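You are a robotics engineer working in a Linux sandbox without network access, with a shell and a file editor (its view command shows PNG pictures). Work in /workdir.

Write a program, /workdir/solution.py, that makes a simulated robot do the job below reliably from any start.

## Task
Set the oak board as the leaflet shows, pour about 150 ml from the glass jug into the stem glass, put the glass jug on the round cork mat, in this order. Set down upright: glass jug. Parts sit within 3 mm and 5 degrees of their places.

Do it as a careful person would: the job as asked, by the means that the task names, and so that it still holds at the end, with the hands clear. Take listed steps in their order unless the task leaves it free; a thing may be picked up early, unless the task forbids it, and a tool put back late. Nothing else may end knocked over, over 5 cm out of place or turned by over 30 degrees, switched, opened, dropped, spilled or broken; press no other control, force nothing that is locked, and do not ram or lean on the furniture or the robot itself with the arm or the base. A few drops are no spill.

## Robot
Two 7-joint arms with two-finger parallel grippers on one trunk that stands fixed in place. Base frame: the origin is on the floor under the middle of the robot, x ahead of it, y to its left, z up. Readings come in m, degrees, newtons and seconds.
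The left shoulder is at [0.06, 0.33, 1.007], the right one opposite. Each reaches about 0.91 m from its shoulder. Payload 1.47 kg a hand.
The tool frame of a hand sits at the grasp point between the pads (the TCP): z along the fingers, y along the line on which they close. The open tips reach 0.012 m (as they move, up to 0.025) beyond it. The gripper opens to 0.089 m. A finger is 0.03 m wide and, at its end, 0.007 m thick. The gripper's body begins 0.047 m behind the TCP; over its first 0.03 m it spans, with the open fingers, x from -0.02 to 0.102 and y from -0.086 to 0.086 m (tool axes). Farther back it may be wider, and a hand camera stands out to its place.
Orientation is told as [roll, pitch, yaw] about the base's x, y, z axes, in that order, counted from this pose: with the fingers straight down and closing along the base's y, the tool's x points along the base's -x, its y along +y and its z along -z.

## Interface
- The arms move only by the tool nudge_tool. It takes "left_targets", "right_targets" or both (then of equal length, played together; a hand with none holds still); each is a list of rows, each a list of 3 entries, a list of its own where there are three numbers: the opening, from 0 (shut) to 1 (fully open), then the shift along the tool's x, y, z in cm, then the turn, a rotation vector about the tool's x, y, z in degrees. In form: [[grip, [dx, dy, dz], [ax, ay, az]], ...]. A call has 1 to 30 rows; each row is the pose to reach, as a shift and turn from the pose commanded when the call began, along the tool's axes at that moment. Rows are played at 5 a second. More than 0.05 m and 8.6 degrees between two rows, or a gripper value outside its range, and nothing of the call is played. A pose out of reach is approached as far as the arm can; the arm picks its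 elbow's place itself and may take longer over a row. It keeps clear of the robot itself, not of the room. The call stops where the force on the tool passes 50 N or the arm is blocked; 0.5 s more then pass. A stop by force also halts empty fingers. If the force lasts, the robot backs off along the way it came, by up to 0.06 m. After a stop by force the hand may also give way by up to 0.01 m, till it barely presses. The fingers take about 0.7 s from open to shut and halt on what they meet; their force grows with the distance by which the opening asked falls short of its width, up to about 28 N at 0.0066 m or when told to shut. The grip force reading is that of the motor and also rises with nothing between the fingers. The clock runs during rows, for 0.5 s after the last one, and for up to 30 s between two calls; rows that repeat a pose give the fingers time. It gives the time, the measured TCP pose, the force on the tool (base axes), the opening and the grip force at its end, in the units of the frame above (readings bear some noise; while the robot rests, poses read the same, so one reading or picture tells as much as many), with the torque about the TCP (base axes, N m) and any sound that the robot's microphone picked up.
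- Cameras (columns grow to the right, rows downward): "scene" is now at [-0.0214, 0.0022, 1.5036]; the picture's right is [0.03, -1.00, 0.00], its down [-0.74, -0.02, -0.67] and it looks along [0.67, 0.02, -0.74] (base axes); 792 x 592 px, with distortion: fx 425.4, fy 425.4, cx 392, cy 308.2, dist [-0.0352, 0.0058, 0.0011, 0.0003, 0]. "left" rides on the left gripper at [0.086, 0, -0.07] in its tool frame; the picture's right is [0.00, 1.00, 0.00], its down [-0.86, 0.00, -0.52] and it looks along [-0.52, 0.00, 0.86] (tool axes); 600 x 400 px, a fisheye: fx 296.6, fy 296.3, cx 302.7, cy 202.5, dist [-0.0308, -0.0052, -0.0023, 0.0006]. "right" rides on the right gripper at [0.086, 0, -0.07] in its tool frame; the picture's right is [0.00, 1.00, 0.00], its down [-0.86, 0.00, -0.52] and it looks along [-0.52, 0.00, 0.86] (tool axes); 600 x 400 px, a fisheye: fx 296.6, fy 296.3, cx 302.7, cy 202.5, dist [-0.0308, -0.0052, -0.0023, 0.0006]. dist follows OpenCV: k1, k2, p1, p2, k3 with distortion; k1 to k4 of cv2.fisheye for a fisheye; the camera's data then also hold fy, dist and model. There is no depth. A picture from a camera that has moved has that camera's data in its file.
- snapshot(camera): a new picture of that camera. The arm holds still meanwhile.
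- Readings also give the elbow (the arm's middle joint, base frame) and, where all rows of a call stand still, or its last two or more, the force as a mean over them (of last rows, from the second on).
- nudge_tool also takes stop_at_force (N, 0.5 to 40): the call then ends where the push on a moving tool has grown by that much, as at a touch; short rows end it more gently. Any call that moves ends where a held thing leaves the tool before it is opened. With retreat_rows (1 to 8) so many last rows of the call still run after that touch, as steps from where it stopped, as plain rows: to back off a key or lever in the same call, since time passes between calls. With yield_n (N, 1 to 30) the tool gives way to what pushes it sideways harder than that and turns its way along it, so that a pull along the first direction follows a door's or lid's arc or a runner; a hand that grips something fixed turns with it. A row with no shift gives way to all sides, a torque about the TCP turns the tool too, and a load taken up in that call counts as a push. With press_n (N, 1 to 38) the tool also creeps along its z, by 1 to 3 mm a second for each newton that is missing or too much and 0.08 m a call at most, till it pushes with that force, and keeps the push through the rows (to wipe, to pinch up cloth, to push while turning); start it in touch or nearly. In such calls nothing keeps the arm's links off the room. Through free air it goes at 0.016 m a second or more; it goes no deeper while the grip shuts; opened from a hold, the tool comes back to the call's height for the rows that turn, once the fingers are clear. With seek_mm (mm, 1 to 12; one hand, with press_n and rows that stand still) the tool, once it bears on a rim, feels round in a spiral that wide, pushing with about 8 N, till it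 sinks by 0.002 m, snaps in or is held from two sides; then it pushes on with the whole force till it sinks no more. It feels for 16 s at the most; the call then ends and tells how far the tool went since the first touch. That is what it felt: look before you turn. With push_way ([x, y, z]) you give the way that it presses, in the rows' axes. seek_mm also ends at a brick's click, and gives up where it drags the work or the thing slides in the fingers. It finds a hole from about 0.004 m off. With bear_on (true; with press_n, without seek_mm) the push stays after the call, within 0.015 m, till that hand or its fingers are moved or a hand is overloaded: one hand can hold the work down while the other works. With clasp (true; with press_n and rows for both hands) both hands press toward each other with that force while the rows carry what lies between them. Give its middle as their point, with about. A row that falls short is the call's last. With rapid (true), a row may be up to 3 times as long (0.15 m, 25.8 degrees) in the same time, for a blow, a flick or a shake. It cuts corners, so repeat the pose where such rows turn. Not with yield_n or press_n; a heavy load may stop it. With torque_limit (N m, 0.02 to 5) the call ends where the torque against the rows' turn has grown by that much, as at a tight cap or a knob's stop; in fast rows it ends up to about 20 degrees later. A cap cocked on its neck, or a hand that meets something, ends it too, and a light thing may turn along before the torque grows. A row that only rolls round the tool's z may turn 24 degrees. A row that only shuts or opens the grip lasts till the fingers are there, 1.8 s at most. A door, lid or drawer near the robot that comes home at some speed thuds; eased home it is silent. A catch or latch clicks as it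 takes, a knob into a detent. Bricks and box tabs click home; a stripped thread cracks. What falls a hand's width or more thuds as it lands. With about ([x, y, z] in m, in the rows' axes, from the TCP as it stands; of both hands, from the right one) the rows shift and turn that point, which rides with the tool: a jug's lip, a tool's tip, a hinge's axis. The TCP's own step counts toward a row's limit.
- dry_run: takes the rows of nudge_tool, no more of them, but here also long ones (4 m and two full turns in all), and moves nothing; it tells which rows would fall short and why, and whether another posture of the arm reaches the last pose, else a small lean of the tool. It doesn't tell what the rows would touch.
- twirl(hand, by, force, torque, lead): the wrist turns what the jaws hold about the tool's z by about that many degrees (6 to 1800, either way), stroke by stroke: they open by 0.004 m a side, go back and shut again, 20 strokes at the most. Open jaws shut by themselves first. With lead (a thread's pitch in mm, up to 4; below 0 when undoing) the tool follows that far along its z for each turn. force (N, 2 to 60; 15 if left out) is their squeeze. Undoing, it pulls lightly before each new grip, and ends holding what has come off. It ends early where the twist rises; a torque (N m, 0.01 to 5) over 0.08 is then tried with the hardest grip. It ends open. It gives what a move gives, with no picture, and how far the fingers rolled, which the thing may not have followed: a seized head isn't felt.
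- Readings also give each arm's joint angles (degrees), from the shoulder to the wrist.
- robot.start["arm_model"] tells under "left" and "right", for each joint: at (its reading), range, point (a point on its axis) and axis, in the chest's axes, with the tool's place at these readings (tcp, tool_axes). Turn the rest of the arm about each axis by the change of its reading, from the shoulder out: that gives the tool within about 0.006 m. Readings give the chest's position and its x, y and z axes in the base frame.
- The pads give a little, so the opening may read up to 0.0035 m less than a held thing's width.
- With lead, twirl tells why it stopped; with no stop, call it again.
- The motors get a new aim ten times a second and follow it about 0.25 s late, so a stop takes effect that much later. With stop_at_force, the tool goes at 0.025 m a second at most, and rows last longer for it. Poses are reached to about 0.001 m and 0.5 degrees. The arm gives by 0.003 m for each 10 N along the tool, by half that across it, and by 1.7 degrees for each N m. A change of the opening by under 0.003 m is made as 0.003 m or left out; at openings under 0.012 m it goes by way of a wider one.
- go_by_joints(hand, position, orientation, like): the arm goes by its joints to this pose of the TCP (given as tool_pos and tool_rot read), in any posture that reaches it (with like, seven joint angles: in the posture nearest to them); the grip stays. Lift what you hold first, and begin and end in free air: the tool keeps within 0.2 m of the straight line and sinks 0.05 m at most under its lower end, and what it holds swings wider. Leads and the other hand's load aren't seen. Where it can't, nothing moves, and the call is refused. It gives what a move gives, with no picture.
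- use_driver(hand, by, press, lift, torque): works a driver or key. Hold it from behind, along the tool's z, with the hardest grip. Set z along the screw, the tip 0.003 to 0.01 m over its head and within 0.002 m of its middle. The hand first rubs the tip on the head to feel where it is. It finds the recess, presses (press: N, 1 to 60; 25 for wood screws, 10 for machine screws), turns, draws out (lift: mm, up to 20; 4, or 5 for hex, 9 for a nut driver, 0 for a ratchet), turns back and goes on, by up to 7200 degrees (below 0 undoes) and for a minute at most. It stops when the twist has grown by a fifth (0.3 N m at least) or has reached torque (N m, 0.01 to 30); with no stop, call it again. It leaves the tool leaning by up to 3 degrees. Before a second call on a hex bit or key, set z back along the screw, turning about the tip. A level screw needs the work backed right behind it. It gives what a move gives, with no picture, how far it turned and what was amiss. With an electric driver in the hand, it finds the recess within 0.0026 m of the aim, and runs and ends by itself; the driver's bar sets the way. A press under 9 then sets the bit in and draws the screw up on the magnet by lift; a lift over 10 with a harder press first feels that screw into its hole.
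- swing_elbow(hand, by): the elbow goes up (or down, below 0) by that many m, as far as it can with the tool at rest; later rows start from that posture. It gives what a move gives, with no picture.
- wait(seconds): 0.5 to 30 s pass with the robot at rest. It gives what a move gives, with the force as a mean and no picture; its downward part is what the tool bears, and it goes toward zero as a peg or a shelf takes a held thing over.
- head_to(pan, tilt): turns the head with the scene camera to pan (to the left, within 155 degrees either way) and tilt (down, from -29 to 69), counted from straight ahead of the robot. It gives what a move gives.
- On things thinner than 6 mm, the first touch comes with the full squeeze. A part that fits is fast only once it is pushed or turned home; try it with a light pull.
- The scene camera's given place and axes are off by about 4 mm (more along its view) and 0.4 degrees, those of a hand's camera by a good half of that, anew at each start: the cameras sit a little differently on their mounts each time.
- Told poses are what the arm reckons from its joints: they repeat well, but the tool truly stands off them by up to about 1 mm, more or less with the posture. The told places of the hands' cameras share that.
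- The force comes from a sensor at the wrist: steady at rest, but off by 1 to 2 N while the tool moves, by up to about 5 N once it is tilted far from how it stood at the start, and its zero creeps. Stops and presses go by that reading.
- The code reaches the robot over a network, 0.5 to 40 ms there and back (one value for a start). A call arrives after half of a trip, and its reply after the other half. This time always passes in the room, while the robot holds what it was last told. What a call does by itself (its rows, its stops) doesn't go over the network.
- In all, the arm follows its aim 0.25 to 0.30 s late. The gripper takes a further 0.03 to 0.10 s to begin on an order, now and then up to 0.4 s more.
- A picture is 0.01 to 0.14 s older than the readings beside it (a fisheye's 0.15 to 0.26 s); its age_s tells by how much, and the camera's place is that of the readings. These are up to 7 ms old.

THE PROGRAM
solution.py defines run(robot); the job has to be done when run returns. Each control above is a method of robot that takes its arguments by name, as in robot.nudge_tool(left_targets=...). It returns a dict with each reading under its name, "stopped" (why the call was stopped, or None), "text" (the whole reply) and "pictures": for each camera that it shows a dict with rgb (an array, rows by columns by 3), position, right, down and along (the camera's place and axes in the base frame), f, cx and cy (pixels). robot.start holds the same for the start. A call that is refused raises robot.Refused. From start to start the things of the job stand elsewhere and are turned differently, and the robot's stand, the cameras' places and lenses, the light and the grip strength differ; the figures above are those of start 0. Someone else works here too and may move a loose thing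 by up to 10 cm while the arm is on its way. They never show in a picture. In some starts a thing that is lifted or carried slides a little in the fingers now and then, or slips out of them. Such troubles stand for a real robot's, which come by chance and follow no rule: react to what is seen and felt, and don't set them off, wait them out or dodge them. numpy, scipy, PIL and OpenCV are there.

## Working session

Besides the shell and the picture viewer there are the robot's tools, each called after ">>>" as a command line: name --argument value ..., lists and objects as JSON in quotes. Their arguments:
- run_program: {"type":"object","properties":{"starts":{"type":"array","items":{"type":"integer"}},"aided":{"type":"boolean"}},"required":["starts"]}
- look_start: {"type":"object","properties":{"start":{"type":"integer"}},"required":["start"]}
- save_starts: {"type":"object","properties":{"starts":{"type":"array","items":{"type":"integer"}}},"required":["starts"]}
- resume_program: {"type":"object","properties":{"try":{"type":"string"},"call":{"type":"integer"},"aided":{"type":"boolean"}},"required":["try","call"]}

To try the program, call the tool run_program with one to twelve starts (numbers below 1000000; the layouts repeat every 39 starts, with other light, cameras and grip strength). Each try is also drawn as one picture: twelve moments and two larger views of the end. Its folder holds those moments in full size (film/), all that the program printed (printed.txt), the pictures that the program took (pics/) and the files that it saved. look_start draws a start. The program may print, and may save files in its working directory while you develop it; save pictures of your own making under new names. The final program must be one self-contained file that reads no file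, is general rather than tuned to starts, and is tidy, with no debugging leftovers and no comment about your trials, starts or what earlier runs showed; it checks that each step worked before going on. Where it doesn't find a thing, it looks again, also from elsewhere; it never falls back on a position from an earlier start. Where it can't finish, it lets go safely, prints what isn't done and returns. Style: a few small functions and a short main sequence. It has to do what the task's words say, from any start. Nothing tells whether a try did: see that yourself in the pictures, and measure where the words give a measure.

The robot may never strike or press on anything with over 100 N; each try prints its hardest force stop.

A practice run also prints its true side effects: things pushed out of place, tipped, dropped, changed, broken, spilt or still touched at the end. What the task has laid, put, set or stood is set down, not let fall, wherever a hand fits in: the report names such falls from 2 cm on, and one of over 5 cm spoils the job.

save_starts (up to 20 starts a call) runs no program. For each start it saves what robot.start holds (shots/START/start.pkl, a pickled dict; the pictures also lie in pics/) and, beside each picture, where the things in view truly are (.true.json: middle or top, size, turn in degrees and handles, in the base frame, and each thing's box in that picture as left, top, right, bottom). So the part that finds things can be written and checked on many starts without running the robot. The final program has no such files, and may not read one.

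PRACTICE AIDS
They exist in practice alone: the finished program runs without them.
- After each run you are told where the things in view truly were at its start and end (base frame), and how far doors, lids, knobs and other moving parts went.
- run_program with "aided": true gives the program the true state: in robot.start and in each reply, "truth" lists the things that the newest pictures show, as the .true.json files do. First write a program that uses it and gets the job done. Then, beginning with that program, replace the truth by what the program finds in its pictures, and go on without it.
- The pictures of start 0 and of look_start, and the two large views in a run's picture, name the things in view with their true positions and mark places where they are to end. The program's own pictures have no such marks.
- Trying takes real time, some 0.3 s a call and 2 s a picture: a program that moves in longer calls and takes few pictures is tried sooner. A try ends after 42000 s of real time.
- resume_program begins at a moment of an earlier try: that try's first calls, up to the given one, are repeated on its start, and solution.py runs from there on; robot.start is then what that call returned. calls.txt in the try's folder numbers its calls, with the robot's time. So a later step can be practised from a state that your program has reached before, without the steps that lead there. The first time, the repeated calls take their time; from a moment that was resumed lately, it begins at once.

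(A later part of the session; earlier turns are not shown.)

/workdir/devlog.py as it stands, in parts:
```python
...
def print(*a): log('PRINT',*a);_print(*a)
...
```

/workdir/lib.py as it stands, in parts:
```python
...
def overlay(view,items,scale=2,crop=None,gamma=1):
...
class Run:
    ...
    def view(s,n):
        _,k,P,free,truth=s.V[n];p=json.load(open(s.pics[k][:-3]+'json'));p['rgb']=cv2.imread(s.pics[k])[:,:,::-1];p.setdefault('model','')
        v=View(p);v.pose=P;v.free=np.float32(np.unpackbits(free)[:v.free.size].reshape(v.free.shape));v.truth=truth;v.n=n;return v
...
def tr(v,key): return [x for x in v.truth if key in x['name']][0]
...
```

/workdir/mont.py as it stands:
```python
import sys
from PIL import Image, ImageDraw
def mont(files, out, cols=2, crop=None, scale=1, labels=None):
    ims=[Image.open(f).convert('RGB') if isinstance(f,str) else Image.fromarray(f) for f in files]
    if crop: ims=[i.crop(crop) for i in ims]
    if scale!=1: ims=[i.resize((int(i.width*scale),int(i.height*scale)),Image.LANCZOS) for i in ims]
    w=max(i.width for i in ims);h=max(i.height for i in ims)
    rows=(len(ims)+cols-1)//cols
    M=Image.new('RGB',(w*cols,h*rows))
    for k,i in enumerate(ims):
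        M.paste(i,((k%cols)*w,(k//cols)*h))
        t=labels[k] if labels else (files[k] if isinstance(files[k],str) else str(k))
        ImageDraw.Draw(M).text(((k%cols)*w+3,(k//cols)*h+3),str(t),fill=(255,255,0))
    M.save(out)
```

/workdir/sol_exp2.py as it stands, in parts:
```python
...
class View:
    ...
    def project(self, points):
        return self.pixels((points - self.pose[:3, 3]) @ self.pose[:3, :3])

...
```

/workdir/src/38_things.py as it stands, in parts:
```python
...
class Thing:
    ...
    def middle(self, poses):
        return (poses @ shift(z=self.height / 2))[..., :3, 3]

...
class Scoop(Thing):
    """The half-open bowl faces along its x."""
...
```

```bash
cd /workdir && cat src/60_job.py; echo ------; cat devlog.py; echo -----; cat only.py o.py build.sh lg.sh
```

```text
# ---------------------------------------------------------------- handling

HOPS = np.array([(0, 0, 0), (0, 0, 0), (0.6, 0, 0), (-0.3, 0.5, 0), (-0.3, -0.5, 0)]) / 1000


def take(table, thing, plan):
    """Go up to the thing, see that it is still there, grip it and lift it."""
    arm, thing.pose = plan.arm, plan.placed
    table.rest(table.other(arm))
    arm.jump([plan.posture], table.solids(arm))
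    arm.grip(plan.width + SLACK)
    arm.move(thing.pose @ plan.grasp @ BACK, stop_at_force=6)
    arm.wait()
    before = arm.tool
    if not table.follow(thing, [arm.look()], 0.3 * LEVEL):
        raise Trouble(f"the {thing.name} is no longer where it was")
    try:
        arm.move(thing.pose @ plan.grasp, length=0.005, stop_at_force=5)
        arm.close_on(thing, plan.width, plan.grasp)
    except Trouble:
        arm.move(before, length=0.008)
        raise
    arm.move(shift(z=0.02) @ arm.tool, length=0.004)
    arm.move(LIFT @ thing.pose @ plan.grasp, length=0.012)


def bring(table, arm, goals):
    """Carry the held thing over the goal that comes easiest, and give that; None if the arm reaches none."""
    cost, postures = setting_down(table, arm.held, goals, arm, arm.width, inv(arm.hold)[None])
    best = np.argmin(cost)
    if np.isinf(cost.min()):
        return None
    if arm.held is table.jug:
        arm.move(*way_over(arm.tool, LIFT @ goals[best] @ inv(arm.hold)), length=0.012, angle=3)
    else:
        arm.jump(postures[:, best], table.solids(arm))
    return goals[best]


def aim(table, arm, goal, base):
    """Come down over the goal, with the hand's camera on the held thing and the base. Gives the goal as it is seen."""
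    seen = goal
    for height in (0.05, 0.022):
        arm.move(shift(z=height) @ seen @ inv(arm.hold), length=0.012, stop_at_force=6)
        arm.wait()
        view = arm.look()
        arm.check_hold(view)
        if base:
            seen = arm.tool @ arm.lens @ inv(table.anchor(view, base).pose) @ goal
    return seen


def enter_hole(arm, foot):
    """Dip the held part into its hole; where it meets the rim, try again a little to the side. Tells whether it is in."""
    for spot in foot + carry(turn("z", arm.dice.uniform(0, 360)), HOPS):
        arm.steer(np.r_[spot[:2], arm.foot()[2]])
        arm.steer(spot + (0, 0, HOLE_DEPTH - 0.005), 0.0008, stop_at_force=2.5)
        arm.check_hold(arm.look())
        if arm.foot()[2] < foot[2] + HOLE_DEPTH - 0.0025:
            return True
        arm.steer(arm.foot() + (0, 0, 0.004))
        arm.check_hold(arm.look())
    return False


def release(arm, goal):
    """Lower the held thing until it bears, open the fingers and draw back."""
    foot = goal[:3, 3] + (0, 0, stand_off(arm.held, arm.width, inv(arm.hold)) - 0.001)
    if all(arm.steer(foot, 0.0012, stop_at_force=force) > short for force, short in ((2, 0.004), (3, 0.014))):
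        raise Trouble(f"the {arm.held.name} does not go down")
    arm.held.pose, arm.held = goal, None
    arm.grip(arm.width + SLACK)
    arm.move(arm.tool @ BACK, length=0.008)
    arm.move(RISE @ arm.tool)
    arm.grip(FULL_OPENING)


def set_down(table, arm, goals, base=None):
    """Set the held thing down at one of the goals; precisely, if they lie on a base. Tells whether that worked."""
    goal = bring(table, arm, goals)
    if goal is None:
        return False
    goal = aim(table, arm, goal, base)
    if base is table.board and not arm.held.drop and not enter_hole(arm, goal[:3, 3]):
        arm.move(LIFT @ arm.tool, length=0.012)
        return False
    release(arm, goal)
    return True


def put_aside(table, arm):
    if not any(set_down(table, arm, spot @ SPINS) for spot in (arm.held.pose, *table.parking(arm.held))):
        raise Trouble(f"no place to put the {arm.held.name} aside")


def fetch(table, thing, afterwards):
    """Take the thing so that the rest can be done. Where it lies badly for that, only set it down in a better way."""
    plan = plan_pick(table, thing, thing.pose, afterwards)
    if plan.arm:
        return take(table, thing, plan)
    for spot in table.parking(thing):
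        if plan_pick(table, thing, spot, afterwards).cost < 8:
            goals = spot[None] if thing is table.jug else spot @ SPINS
            plan = plan_pick(table, thing, thing.pose, partial(setting_down, table, thing, goals))
            if plan.arm:
                take(table, thing, plan)
                return set_down(table, plan.arm, goals)
    raise Trouble(f"no way to take the {thing.name}")


# ---------------------------------------------------------------- the job

PORTION, ROUNDS = 150, 12


def put(table, thing, base):
    """One round of putting a thing at its place. Tells whether it is seen to be there."""
    arm = table.holder(thing)
    if arm and not set_down(table, arm, base.seat(thing) @ SPINS, base):
        put_aside(table, arm)
    table.inspect(thing, base)
    if base.seats(thing):
        return True
    fetch(table, thing, partial(setting_down, table, thing, base.seat(thing) @ SPINS))


def pour(table):
    """One round of pouring. Tells whether enough is in the glass."""
    jug, glass, arm = table.jug, table.glass, table.holder(table.jug)
    if not arm:
        table.inspect(jug)
        fetch(table, jug, partial(pouring, table))
        return False
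    cost, headings = pouring(table, arm, arm.width, inv(arm.hold)[None])
    if np.isinf(cost.min()):
        return put_aside(table, arm)

    def tools(tilts):
        return pour_poses(glass, headings[np.argmin(cost)], tilts)[:, 0] @ inv(arm.hold)

    watcher = table.other(arm)
    table.rest(watcher)
    arm.move(*way_over(arm.tool, tools([0])[0]), length=0.012, angle=3)
    swept = carry_balls(tools([30, 60, 90]), np.vstack([hand_balls(arm.width)[-7:], arm.load()]))
    view = watcher.peek(glass.pose[:3, 3] + (0, 0, 0.125), 0.19, 12, table.solids(watcher) + as_solids(swept))
    if not table.follow(glass, [view], 0.2 * LEVEL):
        table.inspect(glass)
        return False
    return tip(arm, tools, lambda: glass.filling(watcher.look()))


def tip(arm, tools, filling):
    """Tip the jug step by step, about 8 ml to the degree, until the portion is in the glass; then right it."""
    tilt, lacking = 0, PORTION - filling()
    try:
        while lacking > 3 and tilt < 92:
            tilt, before = max(40, tilt + np.clip(lacking / 14, 0.4, 3)), tilt
            arm.move(*tools(np.linspace(before, tilt, 4 + int(tilt - before) // 2)))
            arm.wait(2.5)
            lacking = PORTION - filling()
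    finally:
        if arm.held:
            arm.play(tools(np.linspace(tilt, 0, 25)))
    return lacking < 15


def recover(table):
    """Lift the hands clear and see what has changed."""
    for arm in table.arms:
        if arm.tool[2, 3] < TABLE + 0.2:
            arm.play(steps([arm.tool, shift(z=TABLE + 0.21 - arm.tool[2, 3]) @ arm.tool], 0.01))
    table.review([table.overview()])


def persist(table, step):
    """Repeat a step until it is done. Tells whether it is."""
    troubled = False
    for _ in range(ROUNDS):
        try:
            if troubled:
                recover(table)
            if step():
                return True
            troubled = False
        except (Trouble, table.robot.Refused) as trouble:
            print(f"Trouble: {trouble}")
            troubled = True
    return False


def run(robot):
    table = Table(robot)
    job = {"find everything": table.survey,
           **{f"set the {part.name}": partial(put, table, part, table.board) for part in table.parts},
           "pour 150 ml": partial(pour, table),
           "put the jug on the cork mat": partial(put, table, table.jug, table.cork)}
    while job and persist(table, next(iter(job.values()))):
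        del job[next(iter(job))]
    table.rest()
    print("Not done: " + ", ".join(job) if job else "Done.")
------


# ---- dev logging tail
import pickle as _pk, time as _tm, traceback as _tb
np.set_printoptions(precision=2,suppress=True,linewidth=200)
_LOG=dict(views=[],fits=[]);_ST=dict(n=0,t=0)
def log(*a):
    with open('log.txt','a') as f: _print('[%d %.0f]'%(_ST['n'],_ST['t']),*a,file=f)
class _Proxy:
    def __init__(s,r): s._r=r;s.start=r.start;s.Refused=r.Refused
    def __getattr__(s,n):
        f=getattr(s._r,n)
        def g(**k):
            _ST['n']+=1
            try: r=f(**k)
            except s.Refused as e: _ST['n']-=1;log('REFUSED',n,e);raise
            _ST['k']=_ST.get('k',-1)+(n=='snapshot')
            _ST['t']=r.get('time',_ST['t']);_ST['last']=r
            if 'truth' in r and n=='snapshot': _ST['truth']=r['truth'];_moved(r)
            if n!='snapshot':
                rest=[l for l in r['text'].split('\n') if l.split(':')[0] not in r]
                if r.get('stopped') or 'sound' in r['text'] or 'reach' in r['text']: log(' ',n,{a:b for a,b in k.items() if 'targets' not in a and n=='nudge_tool'},r.get('stopped'),'|',' '.join(rest)[:150],r.get('sound',''))
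            return r
        return g
_vi=View.__init__
def _vinit(s,p): _vi(s,p);s.n=_ST['n'];s.k=_ST.get('k',-1);s.truth=_ST.get('truth');_LOG['views'].append(None);s.slot=len(_LOG['views'])-1;_LIVE.add(s)
import weakref as _wr
_LIVE=_wr.WeakSet()
def _vdel(s):
    if s.slot is not None: _LOG['views'][s.slot]=(s.n,s.k,s.pose,np.packbits(s.free>.5),s.truth)
View.__del__=_vdel
View.__init__=_vinit
def keep(name,views,shape,P):
    _LOG['fits'].append((_ST['n'],name,P,[(v.n,v.pose,np.float32(trace(v,shape,inv(v.pose)@P)[1:3])) for v in views]))
def tilt(P): return np.degrees(np.arccos(np.clip(P[2,2],-1,1)))
_KEY={'glass':'stem glass','goji dish':'goji','board':'oak','left mat':'grey','right mat':'grey','red straw':'red paper','green straw':'green paper'}
def terr(t,P):
    x=[x for x in _ST.get('truth',[]) if _KEY.get(t.name,t.name.split()[0]) in x['name']];m=t.middle(P)
    if not x: return 'at %s tilt %.1f'%(np.round(m*1000,1),tilt(P))
    x=min(x,key=lambda x:norm(m-x.get('centre',x.get('top'))))
    return 'err %s tilt %.1f/%.0f'%(np.round(1000*(m-x.get('centre',x.get('top'))),1),tilt(P),x.get('tilt',0))
def _wrap(name):
    f=getattr(Table,name)
    def g(s,thing,views,*a):
        t0=_tm.process_time();ok=f(s,thing,views,*a)
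        if thing.pose is None: log(name,thing.name,'NOT FOUND');return ok
        keep(thing.name,views,thing.shape,thing.pose)
        log(name,thing.name,bool(ok),'score %.2f share %.2f'%(thing.score(views,thing.pose),Thing.fit(thing,views,thing.pose,(1.2,))[1]),terr(thing,thing.pose),'%.1fs'%(_tm.process_time()-t0));return ok
    setattr(Table,name,g)
_wrap('find');_wrap('follow')
_WAS={}
def _moved(r):
    for x in r['truth']:
        if 'grey' in x['name'] or 'top' in x: continue
        c=np.array(x.get('centre',x.get('top')));w=_WAS.get(x['name']);_WAS[x['name']]=c,_ST['n']
        if w and norm(c-w[0])>.003 and _ST.get('busy','?') not in x['name']: log('MOVED',x['name'],1000*(c-w[0]),'since',w[1],'tilt',x.get('tilt'))
_pp=plan_pick
def plan_pick(table,thing,*a):
    t0=_tm.process_time();p=_pp(table,thing,*a)
    if p.arm: log('plan',thing.name,'cost %.2f'%p.cost,p.arm.side,p.width,'pitch %.0f'%np.degrees(np.arcsin(np.clip(-p.grasp[2,2],-1,1))),'camup %.1f'%p.grasp[2,0],'z %.3f'%p.grasp[2,3],np.round(np.degrees(p.posture)),'%.1fs'%(_tm.process_time()-t0))
    return p
def _after(cls,name,fn,pre=lambda *a,**k:None):
    f=getattr(cls,name)
    def g(*a,**k):
        b=pre(*a,**k);r=f(*a,**k)
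        try: fn(r,b,*a,**k)
        except Exception as e: log('LOGERR',name,repr(e))
        return r
    setattr(cls,name,g)
_al=align
def align(*a,**k):
    r=_al(*a,**k);_ST['share']=r[1];return r
def _d(T): return '%s %s'%(np.round(1000*T[:3,3],1),np.round(np.degrees(rotvec_of(T)),1))
_lr=Table.look_round
def _lr2(*a,**k): _ST['views']=v=_lr(*a,**k);return v
Table.look_round=_lr2
def _held(a):
    x=[x for x in _ST.get('truth',[]) if _KEY.get(a.held.name,a.held.name.split()[0]) in x['name']]
    return (1000*carry(inv(a.tool),np.array([x[0]['centre']]))[0],x[0]['tilt']) if x else (np.full(3,np.nan),np.nan)
def _ch(r,b,a,v):
    P=a.tool@a.hold;keep('hold '+a.held.name,[v],a.held.shape,P);c,t=_held(a)
    x,sh=align([(v,a.held.shape)],lambda x,*_:inv(a.lens)@nudge_of(x)@b,(0.0007,0.0003,0.0007,0.3,1,0.3))
    m=lambda H:np.round(1000*a.held.middle(H)-c,1)
    log('hold',_d(a.hold@inv(b)) if b is not a.hold else '','err',m(a.hold),'narrow',m(nudge_of(x)@b),'sh %.2f'%sh,'SLID' if norm(c-_ST['c0'])>1.5 else 'slid',np.round(c-_ST['c0'],1),'tilt %.1f/%.1f'%(tilt(P),t),'w %.1f F %.1f'%(1000*a.width,a.squeeze))
_after(Arm,'check_hold',_ch,lambda a,v:a.hold)
def _an(v,b,t,view,base): keep(base.name,[v],base.shape,base.pose);log('anchor',_d(inv(base.pose)@b@inv(v.pose)@base.pose),'%.2f'%_ST['share'])
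_after(Table,'anchor',_an,lambda t,v,base:v.pose)
def _dc(v):
    w=View.__new__(View);w.__dict__.update(v.__dict__);w.free=v.free.copy();w.slot=None;return w
deepcopy=_dc
_eh=enter_hole
def enter_hole(a,foot):
    r=_eh(a,foot);log('ENTER',r);return r
def _se(r,b,f,t):
    apart(f.seat(t),t.pose)[0]<.03 and log('SEATS' if r else 'not seated',t.name,*([_d(inv(f.seat(t))@t.pose),terr(t,f.seat(t))] if apart(f.seat(t),t.pose)[0]<.03 else []))
    if r: _ST['busy']='?'
_after(Flat,'seats',_se)
def _co(r,b,a,t,w,g): _ST['busy']=_KEY.get(t.name,t.name.split()[0]);keep('ref '+t.name,[a.look()],t.shape,a.tool@a.hold);_ST['c0']=_held(a)[0];log('closed %.1f F %.1f'%(1000*a.width,a.squeeze))
_after(Arm,'close_on',_co)
_after(Arm,'steer',lambda r,b,a,foot,*_,**k:log('steer off',np.round(1000*((a.tool@a.hold)[:3,3]-foot),1),_ST['last'].get(a.side+'_mean force')))
_after(Glass,'filling',lambda r,b,g,v:log('filling %.0f'%r,[x['tilt'] for x in _ST.get('truth',[]) if 'jug' in x['name']]))
def _rv(r,b,t,views):
    out=[]
    for th in (t.board,t.cork,*t.loose):
        if th.pose is not None and not t.holder(th):
            v=views[-1];seen=sample(v.free,v.project(carry(th.pose,th.shape.probes[0]))).mean()
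            _LOG.setdefault('review',[]).append((th.name,th.pose,[v.n for v in views]))
_after(Table,'review',_rv)
_print=print
def print(*a): log('PRINT',*a);_print(*a)
_run=run
def run(robot):
    try: _run(_Proxy(robot))
    except Exception as e: log(_tb.format_exc());_print('CRASH',repr(e))
    finally:
        for v in list(_LIVE): _vdel(v)
        _pk.dump(_LOG,open('log.pkl','wb'))
-----


# ---- dev: only some parts
_put0=put;_pour0=pour
def put(table,thing,base): return _put0(table,thing,base) if any(k in thing.name for k in ONLY) else True
def pour(table): return _pour0(table) if 'jug' in ONLY else True
ONLY=('strawberry',);ROUNDS=3
#!/bin/sh
# build.sh [dev tails...]
cd /workdir; cat src/*.py "$@" > solution.py; python3 solution.py && wc -l solution.py
#!/bin/sh
# lg.sh RUN from to [extra grep -v]
awk -v a=$2 -v b=$3 '{n=substr($1,2)+0; if (n>=a && n<=b) print}' /workdir/runs/$1/log.txt | grep -v "anchor\|as much as was asked${4:+\\|$4}" | sed 's/  */ /g;s/\[ /[/g;s/ \]/]/g' | cut -c1-170
```

```bash
cd /workdir && cat lib.py show.py ed.py t.py; ls runs | tail -80 | tr '\n' ' '
```

```text
import glob,pickle,sys,os,time
for _f in sorted(glob.glob('/workdir/src/*.py')): exec(compile(open(_f).read(),_f,'exec'))
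from mont import mont
np.set_printoptions(precision=3,suppress=True,linewidth=200)
def overlay(view,items,scale=2,crop=None,gamma=1):
    im=cv2.resize(np.clip(view.rgb,0,255),None,fx=scale,fy=scale,interpolation=cv2.INTER_CUBIC)
    im=(255*(np.clip(im,0,255)/255.)**gamma).astype(np.uint8);allp=[]
    for shape,T in items:
        pts,px,n,c=trace(view,shape,inv(view.pose)@T)
        for p,m in zip((px+0.5)*scale-0.5,n):
            cv2.line(im,tuple((p*16).astype(int)),tuple(((p+m*2.5)*16).astype(int)),(0,255,255),1,cv2.LINE_AA,4)
        allp.append(px)
    if crop:
        c=np.concatenate(allp);c=((c.min(0)+c.max(0))/2*scale).astype(int) if len(c) else np.array([300,200])*scale
        im=np.pad(im,((crop,crop),(crop,crop),(0,0)));im=im[c[1]:c[1]+2*crop,c[0]:c[0]+2*crop]
    return im
def thaw(d):
    v=View.__new__(View);v.__dict__.update(d);v.rgb=np.float32(v.rgb);v.free=np.float32(v.free);v.soft=np.log(cv2.GaussianBlur(v.rgb,(0,0),1.2)+20);return v
def survey(s):
    D,T=pickle.load(open(sorted(glob.glob(f'/workdir/runs/*_start{s}/survey.pkl'))[-1],'rb'))
    return [thaw(d) for d in D],T
import json
class Run:
    def __init__(s,pat):
        s.dir=sorted(glob.glob(f'/workdir/runs/{pat}'))[-1];L=pickle.load(open(s.dir+'/log.pkl','rb'));s.fits=L['fits'];s.L=L
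        s.V={v[0]:v for v in L['views'] if v and v[1]>=0}
        s.pics=[f for f in sorted(glob.glob(s.dir+'/pics/*.png'),key=lambda f:int(f.split('/')[-1].split('_')[0])) if '/000_' not in f[len(s.dir):]]
    def view(s,n):
        _,k,P,free,truth=s.V[n];p=json.load(open(s.pics[k][:-3]+'json'));p['rgb']=cv2.imread(s.pics[k])[:,:,::-1];p.setdefault('model','')
        v=View(p);v.pose=P;v.free=np.float32(np.unpackbits(free)[:v.free.size].reshape(v.free.shape));v.truth=truth;v.n=n;return v
    def sets(s,name):
        return [(n,nm,P,[s.view(v[0]) for v in vs]) for n,nm,P,vs in s.fits if name in nm]
def plot(x,ys,lo=None,hi=None,size=(380,180)):
    im=np.full((size[1],size[0],3),255,np.uint8);ys=np.array(ys);lo=ys.min() if lo is None else lo;hi=ys.max() if hi is None else hi
    X=lambda v:(np.asarray(v)-np.min(x))/np.ptp(x)*(size[0]-1);Y=lambda v:(hi-np.asarray(v))/(hi-lo)*(size[1]-1)
    cv2.line(im,(int(X(0)),0),(int(X(0)),size[1]),(200,200,200));cv2.line(im,(0,int(Y(0))),(size[0],int(Y(0))),(200,200,200));cv2.rectangle(im,(0,0),(size[0]-1,size[1]-1),(0,0,0))
    for y,c in zip(ys,[(0,0,255),(255,0,0),(0,160,0),(200,0,200),(0,0,0)]): cv2.polylines(im,[np.int32(np.c_[X(x),Y(y)])],False,c,1,cv2.LINE_AA)
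    cv2.putText(im,'%.2f..%.2f'%(lo,hi),(size[0]-100,12),0,.4,(0,0,0));return im
S8=(41,47,55,70,50,71,40,100)
def tr(v,key): return [x for x in v.truth if key in x['name']][0]
def table_of(R,upto='jug'):
    """a Table (no robot) with the flats as the run found them, and the survey views"""
    t=Table.__new__(Table);A=Arm
    class N:
        def __init__(s,r,side): s.side=side;s.held=None;s.outward=1 if side=='left' else -1
    globals()['Arm']=N;Table.__init__(t,None);globals()['Arm']=A
    for th in t.flats+[t.leaflet]:
        f=[f for f in R.fits if f[1]==th.name]
        if f: th.pose=f[0][2]
    V=[R.view(n) for n in sorted(R.V)[:7]];t.board.pose=t.board.fit(V[1:],t.board.pose,WIDE)[0]
    return t,V
"""show.py RUN call[:name] ... : overlays of the logged fits"""
import sys,pickle,glob,cv2,numpy as np
from mont import mont
run=glob.glob(f'/workdir/runs/{sys.argv[1]}')[0];L=pickle.load(open(run+'/log.pkl','rb'))
PIC=dict(zip([int(l.split()[0]) for l in open(run+'/calls.txt') if 'snapshot' in l],sorted(glob.glob(run+'/pics/*.png'),key=lambda f:int(f.split('/')[-1].split('_')[0]))[3:]))
ims=[];lab=[];S=2;C=200;full=False
for a in sys.argv[2:]:
    if a=='full': full=True;S=1;continue
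    if a[0]=='x': S=float(a[1:]);continue
    n,_,name=a.partition(':');V={}
    for k,nm,P,views in L['fits']:
        if k==int(n) and name in nm:
            for vn,_,tr in views: V.setdefault(vn,[]).append(tr)
    if not V: V={int(n):[]}
    for vn,trs in V.items():
        f=PIC[vn];im=cv2.resize(cv2.imread(f)[:,:,::-1],None,fx=S,fy=S,interpolation=cv2.INTER_CUBIC)
        for px,nn in trs:
            for p,m in zip((px+.5)*S-.5,nn): cv2.line(im,tuple((p*16).astype(int)),tuple(((p+m*1.5)*16).astype(int)),(0,255,255),1,cv2.LINE_AA,4)
        if not full:
            c=trs[0][0] if trs and len(trs[0][0]) else np.array([[300,200]]);c=((c.min(0)+c.max(0))/2*S).astype(int)
            im=np.pad(im,((C,C),(C,C),(0,0)))[c[1]:c[1]+2*C,c[0]:c[0]+2*C]
        ims.append(np.ascontiguousarray(im));lab.append(f'{a} {vn}')
mont(ims,'/workdir/v/a.png',min(len(ims),3 if full else 4),labels=lab)
class Ed:
    def __init__(s,p): s.p=p;s.s=open(p).read()
    def rep(s,a,b,n=1):
        assert a in s.s,(s.p,a)
        s.s=s.s.replace(a,b) if n==0 else s.s.replace(a,b,n);open(s.p,'w').write(s.s);return s
    def cut(s,a,z,b):
        i=s.s.index(a);j=s.s.index(z,i+1) if z else len(s.s)
        s.s=s.s[:i]+b+s.s[j:];open(s.p,'w').write(s.s);return s
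"""t.py [starts]: the whole job on the fake robot"""
import os;os.environ['OMP_NUM_THREADS']='1';os.environ['OPENBLAS_NUM_THREADS']='1'
import glob,sys
for _f in sorted(glob.glob('/workdir/src/*.py')): exec(compile(open(_f).read(),_f,'exec'))
exec(open('fake.py').read())
def one(n):
    import io,contextlib,traceback
    G=globals();stub(n);r=Fake(n);t0=time.time();out=io.StringIO();tk=take;pp=plan_pick;N=[0]
    def take2(table,thing,p):
        print('%s%s:%s%.1f%s'%(thing.name[:3],'(%d)'%N[0] if N[0]>1 else '',p.arm.side[0],p.cost,'' if p.width==thing.holds[0].width else '*'),end=' ');N[0]=0;return tk(table,thing,p)
    def pp2(*a): N[0]+=1;return pp(*a)
    G['take']=take2;G['plan_pick']=pp2;G['tip']=lambda *a:None
    G['persist']=lambda table,step:any(step() for _ in range(8))
    if os.environ.get('ONLY'):
        pt=put
        def put2(table,thing,base):
            if any(k in thing.name for k in os.environ['ONLY'].split(',')): return pt(table,thing,base)
            thing.pose=base.seat(thing);return True
        G['put']=put2
        if 'jug' not in os.environ['ONLY']: G['pour']=lambda t:True
    with contextlib.redirect_stdout(out):
        try: run(r)
        except Trouble as e: print('TROUBLE',e,[f.name for f in traceback.extract_tb(e.__traceback__)][4:])
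        except Exception: print(traceback.format_exc())
    return '%d [%.0fs %dp cpu %.0f] '%(n,r.t,r.pics,time.time()-t0)+out.getvalue().strip().replace('Done.','')
if __name__=='__main__':
    from multiprocessing import Pool
    for l in Pool(2,maxtasksperchild=1).imap(one,[int(a) for a in sys.argv[1:]] or range(39)): print(l,flush=True)
003_start15 004_start15 005_start15 006_start14 006_start15 006_start21 007_start0 007_start10 008_start11 008_start16 008_start17 008_start2 008_start21 008_start22 008_start3 008_start31 008_start32 008_start36 008_start7 008_start8 009_start1 010_start15 011_start10 012_start10 013_start10 013_start15 014_start10 015_start10 016_start10 017_start15 018_start100 018_start40 018_start41 018_start47 018_start50 018_start55 018_start70 018_start71 019_start5 019_start8 020_start5 020_start8 021_start10 021_start16 021_start5 021_start8 022_start10 022_start16 022_start5 022_start8 023_start10 023_start15 023_start21 023_start5 024_start0 024_start1 024_start10 024_start15 024_start16 024_start2 024_start22 024_start3 024_start31 024_start32 024_start5 024_start8 025_start2 026_start2 027_start2 028_start2 029_start22 030_start2 031_start2 032_start15 032_start22 032_start3 032_start32 
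```

```bash
cd /workdir && ls v | head -50; cat shots/15/pics/000_scene.true.json | head -c 3500; for s in 0 10 15; do echo == $s; grep -n "scoop" runs/024_start$s/log.txt | sed 's/  */ /g' | cut -c1-170 | head -40; done
```

```text
a.png
b.png
s0.png
s1.png
s2.png
s3.png
s4.png
{"time_s": 0.0, "things": [{"name": "oak board", "centre": [0.569, 0.011, 0.752], "size": [0.32, 0.16, 0.024], "yaw": -87.0, "tilt": 0, "foot_top_z": [0.74, 0.764], "box": [337, 263, 492, 332]}, {"name": "stem glass", "centre": [0.469, 0.448, 0.833], "size": [0.069, 0.069, 0.17], "yaw": 53.0, "tilt": 0, "foot_top_z": [0.748, 0.918], "box": [157, 253, 219, 333]}, {"name": "jar of sesame seeds", "centre": [0.525, -0.335, 0.79], "size": [0.04, 0.04, 0.085], "yaw": 147.0, "tilt": 0, "foot_top_z": [0.748, 0.833], "box": [569, 293, 602, 332]}, {"name": "jar of hemp seeds", "centre": [0.535, -0.263, 0.79], "size": [0.04, 0.04, 0.085], "yaw": -73.0, "tilt": 0, "foot_top_z": [0.748, 0.833], "box": [534, 287, 563, 327]}, {"name": "jar of chia seeds", "centre": [0.393, -0.388, 0.79], "size": [0.04, 0.04, 0.085], "yaw": 32.0, "tilt": 0, "foot_top_z": [0.748, 0.833], "box": [607, 353, 646, 393]}, {"name": "covered dish of goji berries", "centre": [0.447, -0.275, 0.77], "size": [0.054, 0.054, 0.044], "yaw": -115.0, "tilt": 0, "foot_top_z": [0.748, 0.792], "box": [541, 332, 575, 367]}, {"name": "garnish strawberry", "centre": [0.409, -0.179, 0.761], "size": [0.029, 0.028, 0.027], "yaw": 92.0, "tilt": 0, "foot_top_z": [0.748, 0.775], "box": [499, 358, 515, 374]}, {"name": "wooden seed scoop", "centre": [0.375, -0.268, 0.762], "size": [0.02, 0.02, 0.092], "yaw": 90.0, "tilt": 95, "foot_top_z": [0.748, 0.775], "box": [532, 379, 583, 391]}, {"name": "red paper straw", "centre": [0.561, 0.303, 0.759], "size": [0.008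, 0.008, 0.19], "yaw": 143.0, "tilt": 90, "foot_top_z": [0.754, 0.764], "box": [254, 265, 313, 313]}, {"name": "green paper straw", "centre": [0.529, 0.327, 0.759], "size": [0.008, 0.008, 0.19], "yaw": 143.0, "tilt": 90, "foot_top_z": [0.754, 0.764], "box": [241, 274, 298, 324]}, {"name": "glass jug", "centre": [0.388, 0.341, 0.808], "size": [0.076, 0.113, 0.12], "yaw": 143.0, "tilt": 0, "foot_top_z": [0.748, 0.868], "box": [198, 300, 255, 365]}, {"name": "round cork mat", "top": [0.388, 0.014, 0.748], "size": [0.11, 0.11], "yaw": -75.0}]}== 0
12:[29 38] find scoop True score 0.78 share 0.81 err [-0.6 0.8 0.1] tilt 94.9/95 3.3s
219:[350 647] follow scoop True score 0.78 share 0.80 err [-0.3 0.2 -0.1] tilt 94.4/94 0.1s
220:[350 647] plan scoop cost 5.76 right 0.012 pitch 45 camup -0.7 z 0.043 [ -23. 19. 14. 115. 53. 63. -126.] 0.5s
221:[356 657] follow scoop True score 0.56 share 0.85 err [-0.1 0.2 -0.1] tilt 94.4/94 0.0s
227:[386 703] follow scoop True score 0.78 share 0.79 err [-0.1 0.9 -0.1] tilt 94.3/94 0.1s
228:[386 703] plan scoop cost 5.81 right 0.012 pitch 45 camup -0.7 z 0.047 [ -23. 20. 14. 114. 52. 63. -126.] 0.5s
229:[392 713] follow scoop True score 0.56 share 0.85 err [-0.1 0.8 -0.1] tilt 94.3/94 0.0s
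243:[429 771] follow scoop False score -0.35 share 0.28 err [-0.5 0.6 -0.1] tilt 0.1/0 0.1s
244:[442 786] find scoop False score -0.30 share 0.32 err [-0.5 0.6 -0.1] tilt 0.1/0 3.2s
245:[454 802] find scoop True score 0.37 share 0.44 err [ 119. -327.7 -46.4] tilt 99.4/0 3.8s
246:[465 822] follow scoop False score 0.17 share 0.20 err [ 119. -327.7 -46.4] tilt 99.4/0 0.1s
247:[478 839] find scoop True score 0.36 share 0.38 err [ 14.3 -159.8 -29.7] tilt 91.9/0 2.8s
248:[489 855] follow scoop True score 0.30 share 0.26 err [ 14.5 -160.8 -30.6] tilt 91.6/0 0.1s
249:[489 855] plan scoop cost 1.33 right 0.012 pitch 25 camup 0.9 z 0.040 [ -5. 30. 11. 95. 29. 42. 104.] 0.3s
250:[489 855] plan scoop cost 1.92 right 0.012 pitch 25 camup 0.9 z 0.040 [-0. 54. -3. 52. 36. 81. 47.] 0.2s
251:[489 855] plan scoop cost 6.07 right 0.012 pitch 25 camup 0.9 z 0.040 [ 4. 19. 1. 111. 45. 38. 65.] 0.5s
252:[489 855] plan scoop cost 5.98 right 0.012 pitch 45 camup -0.7 z 0.047 [ -23. 52. 27. 69. 32. 65. -104.] 0.5s
253:[489 855] plan scoop cost 2.64 right 0.012 pitch 35 camup 0.8 z 0.043 [-4. 58. -1. 46. 37. 93. 64.] 0.3s
254:[489 855] plan scoop cost 6.14 right 0.012 pitch 55 camup -0.6 z 0.050 [ 5. 44. -23. 87. 84. 76. -108.] 0.5s
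255:[489 855] plan scoop cost 5.90 right 0.012 pitch 25 camup 0.9 z 0.040 [-1. 59. -3. 42. 33. 91. 40.] 0.4s
256:[489 855] plan scoop cost 6.04 right 0.012 pitch 35 camup 0.8 z 0.043 [-11. 37. 10. 87. 43. 58. 53.] 0.5s
257:[489 855] plan scoop cost 5.57 right 0.012 pitch 25 camup 0.9 z 0.040 [ -6. 26. 17. 110. 3. 13. 135.] 0.5s
258:[489 855] plan scoop cost 1.35 right 0.012 pitch 35 camup 0.8 z 0.043 [-11. 32. 11. 95. 48. 47. 102.] 0.3s
259:[489 855] plan scoop cost 5.69 right 0.012 pitch 45 camup -0.7 z 0.047 [ -9. 56. 2. 56. 44. 93. -141.] 0.5s
260:[489 855] plan scoop cost 6.13 right 0.012 pitch 25 camup 0.9 z 0.040 [ -6. 20. 12. 113. 35. 21. 92.] 0.5s
261:[489 855] plan scoop cost 1.71 right 0.012 pitch 55 camup -0.6 z 0.050 [ -11. 41. -8. 88. 71. 76. -144.] 0.3s
262:[489 855] plan scoop cost 1.35 right 0.012 pitch 35 camup 0.8 z 0.043 [-16. 39. 15. 83. 39. 60. 98.] 0.3s
263:[489 855] plan scoop cost 5.98 left 0.012 pitch 55 camup -0.6 z 0.050 [ 52. 55. -16. 70. -78. 21. 123.] 0.6s
264:[489 855] plan scoop cost 5.50 right 0.012 pitch 35 camup 0.8 z 0.043 [-18. 30. 15. 99. 47. 48. 55.] 0.5s
265:[489 855] plan scoop cost 1.29 right 0.012 pitch 35 camup 0.8 z 0.043 [-12. 36. 9. 85. 39. 64. 72.] 0.3s
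266:[489 855] plan scoop cost 5.90 right 0.012 pitch 25 camup 0.9 z 0.040 [ -8. 19. 20. 121. 4. 9. 135.] 0.5s
267:[489 855] plan scoop cost 1.32 right 0.012 pitch 55 camup -0.6 z 0.050 [ 17. 28. -1. 134. 20. -43. -6.] 0.3s
268:[489 855] plan scoop cost 5.60 right 0.012 pitch 25 camup 0.9 z 0.040 [ 6. 15. 0. 117. 47. 29. 73.] 0.5s
269:[489 855] plan scoop cost 5.89 right 0.012 pitch 45 camup -0.7 z 0.043 [-10. 42. 5. 82. 58. 61. -93.] 0.5s
270:[489 855] plan scoop cost 5.91 right 0.012 pitch 25 camup 0.9 z 0.040 [-3. 58. -3. 43. 33. 92. 38.] 0.4s
271:[489 855] plan scoop cost 6.18 right 0.012 pitch 25 camup 0.9 z 0.040 [-11. 19. 13. 114. 38. 24. 85.] 0.5s
272:[489 855] plan scoop cost 5.93 left 0.012 pitch 45 camup -0.7 z 0.047 [ 23. 50. 10. 71. 53. 41. -92.] 0.6s
273:[489 855] plan scoop cost 5.67 right 0.012 pitch 35 camup 0.8 z 0.043 [ -2. 53. -19. 58. 52. 95. 33.] 0.4s
274:[489 855] plan scoop cost 6.02 left 0.012 pitch 55 camup -0.6 z 0.050 [ -1. 19. 25. 159. -9. -54. -8.] 0.6s
275:[489 855] plan scoop cost 1.28 right 0.012 pitch 45 camup -0.7 z 0.043 [ 18. 26. -6. 127. 17. -24. 12.] 0.3s
== 10
12:[29 33] find scoop True score 0.81 share 0.78 err [-0. -0.1 0.9] tilt 95.8/95 3.2s
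153:[374 576] follow scoop True score 0.75 share 0.81 err [-1. 0.9 -0.4] tilt 94.5/95 0.1s
154:[374 576] plan scoop cost 2.60 right 0.012 pitch 55 camup -0.6 z 0.046 [ -60. 19. 20. 123. 40. 84. -163.] 0.3s
155:[380 591] follow scoop True score 0.57 share 0.83 err [-0.4 1. -0.4] tilt 94.5/95 0.0s
169:[414 643] follow scoop False score -0.46 share 0.16 err [ 0.5 0. -0.1] tilt 0.2/0 0.1s
170:[426 656] find scoop True score 0.44 share 0.51 err [ 98.1 260.3 -40.8] tilt 91.9/0 3.1s
171:[437 676] follow scoop False score 0.08 share 0.21 err [ 98.1 260.3 -40.8] tilt 91.9/0 0.1s
172:[449 691] find scoop True score 0.44 share 0.41 err [ 95.8 259.8 -37.3] tilt 87.7/0 3.0s
173:[460 710] follow scoop False score 0.21 share 0.27 err [ 95.8 259.8 -37.3] tilt 87.7/0 0.1s
174:[472 723] find scoop True score 0.41 share 0.45 err [ 95.9 259.9 -37.4] tilt 84.1/0 3.2s
175:[472 723] PRINT Trouble: the scoop does not show in close views
176:[483 743] follow scoop True score 0.28 share 0.35 err [ 98.1 258.9 -36.7] tilt 84.7/0 0.1s
177:[483 743] plan scoop cost 5.99 left 0.012 pitch 55 camup -0.6 z 0.050 [105. 28. -39. 118. -46. 66. 131.] 0.7s
178:[483 743] plan scoop cost 1.33 left 0.012 pitch 55 camup -0.6 z 0.050 [ 65. 62. -8. 50. -32. 117. 121.] 0.3s
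179:[483 743] plan scoop cost 5.62 left 0.012 pitch 35 camup 0.8 z 0.043 [ 47. 30. 16. 94. -40. 89. -17.] 0.6s
180:[483 743] plan scoop cost 1.27 left 0.012 pitch 25 camup 0.9 z 0.040 [ 32. 47. 13. 60. -6. 107. 35.] 0.2s
181:[483 743] plan scoop cost 1.35 left 0.012 pitch 55 camup -0.6 z 0.050 [ 49. 52. 26. 70. -56. 115. 130.] 0.3s
182:[483 743] plan scoop cost 1.79 left 0.012 pitch 55 camup -0.6 z 0.046 [ 32. 57. -29. 62. 55. 120. -149.] 0.5s
183:[483 743] plan scoop cost 5.95 right 0.012 pitch 25 camup 0.9 z 0.040 [ 42. -2. 8. 137. -52. 31. -61.] 0.7s
184:[483 743] plan scoop cost 5.54 left 0.012 pitch 35 camup 0.8 z 0.043 [ 60. 8. 1. 126. -52. 59. -34.] 0.6s
185:[483 743] plan scoop cost 3.56 left 0.012 pitch 25 camup 0.9 z 0.040 [ 31. 47. 13. 60. -5. 107. -21.] 0.3s
186:[483 743] plan scoop cost 2.03 right 0.012 pitch 35 camup 0.8 z 0.043 [ 54. 60. 0. 39. -19. 119. -5.] 0.3s
187:[483 743] plan scoop cost 5.98 right 0.012 pitch 55 camup -0.6 z 0.050 [ 54. 59. 25. 57. -57. 119. 127.] 0.7s
188:[483 743] plan scoop cost 5.63 right 0.012 pitch 25 camup 0.9 z 0.040 [ 56. 10. 1. 120. -43. 54. -98.] 0.7s
189:[483 743] plan scoop cost 1.51 left 0.012 pitch 35 camup 0.8 z 0.043 [ 51. 58. -7. 44. -9. 118. 0.] 0.3s
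190:[483 743] plan scoop cost 2.11 right 0.012 pitch 45 camup -0.7 z 0.047 [ 88. 8. -25. 157. 47. -38. 8.] 0.7s
191:[483 743] plan scoop cost 1.69 right 0.012 pitch 55 camup -0.6 z 0.050 [ -51. 28. 24. 112. 48. 75. -119.] 0.3s
192:[483 743] plan scoop cost 5.96 right 0.012 pitch 25 camup 0.9 z 0.040 [-4. 44. -8. 65. 25. 99. 61.] 0.5s
193:[483 743] plan scoop cost 1.37 right 0.012 pitch 25 camup 0.9 z 0.040 [ 44. 2. 10. 132. -49. 42. -51.] 0.3s
194:[483 743] plan scoop cost 5.37 right 0.012 pitch 25 camup 0.9 z 0.040 [15. 36. 20. 81. 12. 88. 16.] 0.5s
195:[483 743] plan scoop cost 1.36 right 0.012 pitch 55 camup -0.6 z 0.046 [-50. 18. 20. 160. -54. -53. -0.] 0.3s
196:[483 743] plan scoop cost 1.34 right 0.012 pitch 45 camup -0.7 z 0.047 [ -31. 21. 9. 114. 55. 66. -109.] 0.3s
197:[483 743] plan scoop cost 5.86 right 0.012 pitch 25 camup 0.9 z 0.040 [-10. 38. 1. 75. 19. 94. 62.] 0.5s
198:[483 743] plan scoop cost 1.26 right 0.012 pitch 55 camup -0.6 z 0.050 [ -26. 42. 1. 85. 47. 93. -136.] 0.3s
199:[483 743] plan scoop cost 5.68 left 0.012 pitch 55 camup -0.6 z 0.050 [ -7. 27. 19. 112. 51. 75. -119.] 0.6s
200:[483 743] plan scoop cost 1.33 right 0.012 pitch 55 camup -0.6 z 0.046 [ -26. 63. 9. 46. 31. 117. -136.] 0.3s
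201:[483 743] plan scoop cost 1.33 right 0.012 pitch 45 camup -0.7 z 0.047 [ 2. 9. -19. 155. -41. -40. 36.] 0.3s
202:[483 743] plan scoop cost 5.91 right 0.012 pitch 25 camup 0.9 z 0.040 [-16. 42. 1. 69. 22. 94. 68.] 0.5s
203:[483 743] plan scoop cost 1.74 left 0.012 pitch 45 camup -0.7 z 0.047 [ 64. 19. 1. 116. -54. 72. 114.] 0.3s
204:[483 743] plan scoop cost 2.53 right 0.012 pitch 35 camup 0.8 z 0.043 [-12. 54. 2. 49. 16. 113. 27.] 0.3s
== 15
12:[26 31] find scoop True score 0.80 share 0.67 err [0.4 1.3 0.4] tilt 96.7/95 3.0s
254:[394 732] follow scoop True score 0.79 share 0.85 err [-0.4 0.4 -1.1] tilt 94.4/94 0.1s
255:[394 732] plan scoop cost 5.80 right 0.012 pitch 45 camup -0.7 z 0.043 [ -7. -7. -18. 146. 43. 73. -141.] 0.5s
256:[400 742] follow scoop True score 0.56 share 0.85 err [-0.6 0.8 -1.1] tilt 94.4/94 0.0s
273:[437 798] follow scoop False score -0.22 share 0.21 err [ 0. -0.9 0.1] tilt 0.1/0 0.1s
274:[449 809] find scoop True score 0.54 share 0.44 err [ 41.4 309.5 -35.4] tilt 88.7/0 3.1s
275:[459 826] follow scoop False score 0.30 share 0.23 err [ 41.4 309.5 -35.4] tilt 88.7/0 0.1s
276:[472 842] find scoop True score 0.46 share 0.34 err [ 41.2 308.3 -36.8] tilt 92.6/0 3.3s
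277:[482 857] follow scoop False score 0.38 share 0.24 err [ 41.2 308.3 -36.8] tilt 92.6/0 0.1s
278:[494 872] find scoop True score 0.45 share 0.33 err [ 41.6 310. -36.8] tilt 91.6/0 2.9s
279:[494 872] PRINT Trouble: the scoop does not show in close views
280:[505 889] follow scoop False score 0.32 share 0.20 err [ 41.6 310. -36.8] tilt 91.6/0 0.1s
281:[518 903] find scoop True score 0.44 share 0.35 err [ 41.3 308.6 -36.9] tilt 92.0/0 2.9s
282:[528 918] follow scoop False score 0.37 share 0.21 err [ 41.3 308.6 -36.9] tilt 92.0/0 0.1s
283:[540 931] find scoop True score 0.43 share 0.34 err [ 3.4 259.9 -35.3] tilt 93.3/0 3.2s
284:[550 947] follow scoop True score 0.33 share 0.23 err [ 2.8 256.5 -36.5] tilt 86.9/0 0.1s
285:[550 947] plan scoop cost 1.24 left 0.012 pitch 35 camup 0.8 z 0.043 [ 51. 40. 2. 73. -14. 105. -18.] 0.3s
286:[550 947] plan scoop cost 1.38 left 0.012 pitch 55 camup -0.6 z 0.050 [ 70. 20. 7. 120. -58. 82. 127.] 0.3s
287:[550 947] plan scoop cost 5.68 left 0.012 pitch 35 camup 0.8 z 0.043 [ 41. 33. 27. 91. -36. 98. -4.] 0.6s
288:[550 947] plan scoop cost 5.80 left 0.012 pitch 25 camup 0.9 z 0.040 [ 24. 12. 2. 115. 31. 72. 20.] 0.6s
289:[550 947] plan scoop cost 5.99 right 0.012 pitch 55 camup -0.6 z 0.046 [ 85. 33. -12. 101. -44. 86. 121.] 0.6s
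290:[550 947] plan scoop cost 1.38 left 0.012 pitch 25 camup 0.9 z 0.040 [ 47. -4. 12. 138. -46. 45. -102.] 0.3s
291:[550 947] plan scoop cost 1.90 left 0.012 pitch 55 camup -0.6 z 0.050 [ 90. 63. -48. 64. -1. 110. 129.] 0.3s
292:[550 947] plan scoop cost 5.57 right 0.012 pitch 35 camup 0.8 z 0.043 [ 55. 50. 3. 58. -17. 112. -44.] 0.6s
293:[550 947] plan scoop cost 1.36 left 0.012 pitch 25 camup 0.9 z 0.040 [ 25. 17. 2. 107. 26. 78. 14.] 0.2s
294:[550 947] plan scoop cost 1.46 left 0.012 pitch 55 camup -0.6 z 0.050 [103. 14. -27. 133. -62. 67. 123.] 0.3s
295:[550 947] plan scoop cost 1.69 left 0.012 pitch 55 camup -0.6 z 0.050 [ 82. 37. -12. 95. -38. 93. 123.] 0.3s
296:[550 947] plan scoop cost 6.05 right 0.012 pitch 45 camup -0.7 z 0.043 [ 22. 46. 9. 72. 25. 104. -123.] 0.5s
297:[550 947] plan scoop cost 1.30 right 0.012 pitch 55 camup -0.6 z 0.050 [ -21. 24. 3. 114. 46. 87. -128.] 0.3s
298:[550 947] plan scoop cost 5.50 right 0.012 pitch 55 camup -0.6 z 0.046 [ -19. 31. 4. 102. 45. 89. -141.] 0.5s
299:[550 947] plan scoop cost 1.27 right 0.012 pitch 35 camup 0.8 z 0.043 [ 1. 18. -11. 111. 44. 75. 25.] 0.3s
300:[550 947] plan scoop cost 5.98 right 0.012 pitch 55 camup -0.6 z 0.050 [ -31. 16. 13. 127. 59. 71. -140.] 0.5s
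301:[550 947] plan scoop cost 1.36 right 0.012 pitch 25 camup 0.9 z 0.040 [ 7. -16. -4. 151. 44. 29. 100.] 0.3s
302:[550 947] plan scoop cost 5.94 right 0.012 pitch 35 camup 0.8 z 0.043 [-23. 11. 10. 121. 38. 72. 24.] 0.5s
303:[550 947] plan scoop cost 1.39 left 0.012 pitch 35 camup 0.8 z 0.043 [ 35. -7. -9. 144. 58. 44. 66.] 0.6s
304:[550 947] plan scoop cost 1.35 right 0.012 pitch 45 camup -0.7 z 0.047 [ -14. 38. 6. 84. 34. 95. -119.] 0.3s
305:[550 947] plan scoop cost 1.28 right 0.012 pitch 25 camup 0.9 z 0.040 [ 5. 11. -9. 118. 34. 71. 77.] 0.3s
306:[550 947] plan scoop cost 2.69 left 0.012 pitch 35 camup 0.8 z 0.043 [ 79. 18. -14. 112. -33. 76. -24.] 0.3s
307:[550 947] plan scoop cost 5.99 left 0.012 pitch 25 camup 0.9 z 0.040 [ 58. 1. 3. 131. -43. 54. -94.] 0.6s
308:[550 947] plan scoop cost 5.85 right 0.012 pitch 25 camup 0.9 z 0.040 [ 47. 35. -15. 80. 20. 97. -9.] 0.5s
```

View /workdir/start0/pics/000_scene.png

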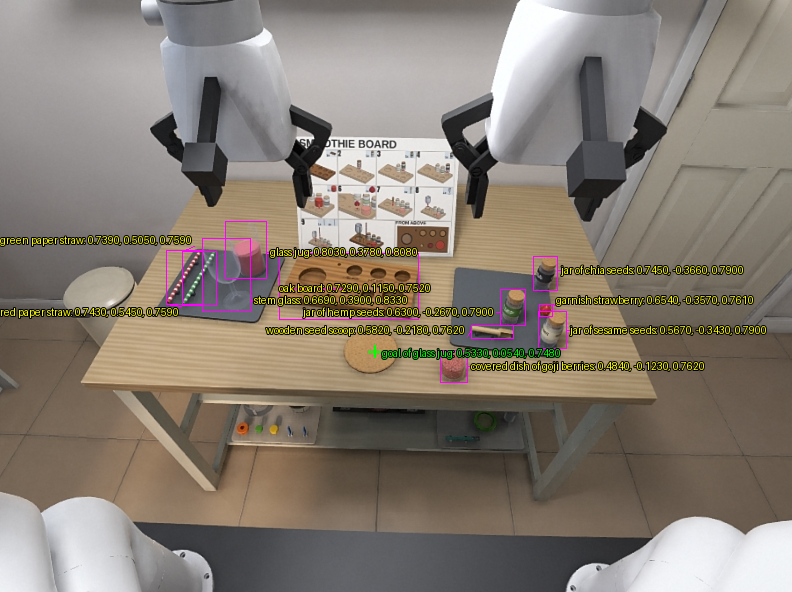

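```bash
cd /workdir && cat > q.py <<'E'
from lib import *
ims=[]
for s,n in ((0,429),(10,414),(15,437)):
    R=Run(f'024_start{s}')
    for k,nm,P,vs in R.fits:
        if k==n and nm=='scoop':
            sc=Scoop('scoop')
            for v in vs:
                V=R.view(v[0]);V.pose=v[1]
                im=overlay(V,[(sc.lip,P)],2.5)
                c=(V.project(sc.middle(P)[None])[0]*2.5).astype(int)
                im=np.pad(im,((220,220),(220,220),(0,0)))[c[1]:c[1]+440,c[0]:c[0]+440]
                ims.append(np.ascontiguousarray(im))
            print(s,tr(V,'scoop'),tr(V,'oak')['yaw'],np.degrees(np.arctan2(P[1,0],P[0,0])))
mont(ims,'v/a.png',3)
E
python3 q.py
```

```text
0 {'name': 'wooden seed scoop', 'centre': [0.693, 0.124, 0.796], 'size': [0.02, 0.02, 0.092], 'yaw': -6.0, 'tilt': 0, 'foot_top_z': [0.75, 0.842]} -98.0 -97.65435187964235
10 {'name': 'wooden seed scoop', 'centre': [0.603, -0.033, 0.796], 'size': [0.02, 0.02, 0.092], 'yaw': -80.0, 'tilt': 0, 'foot_top_z': [0.75, 0.842]} -89.0 -178.56620179340592
15 {'name': 'wooden seed scoop', 'centre': [0.531, 0.014, 0.796], 'size': [0.02, 0.02, 0.092], 'yaw': -49.0, 'tilt': 0, 'foot_top_z': [0.75, 0.842]} -87.0 -117.55558322295569
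```

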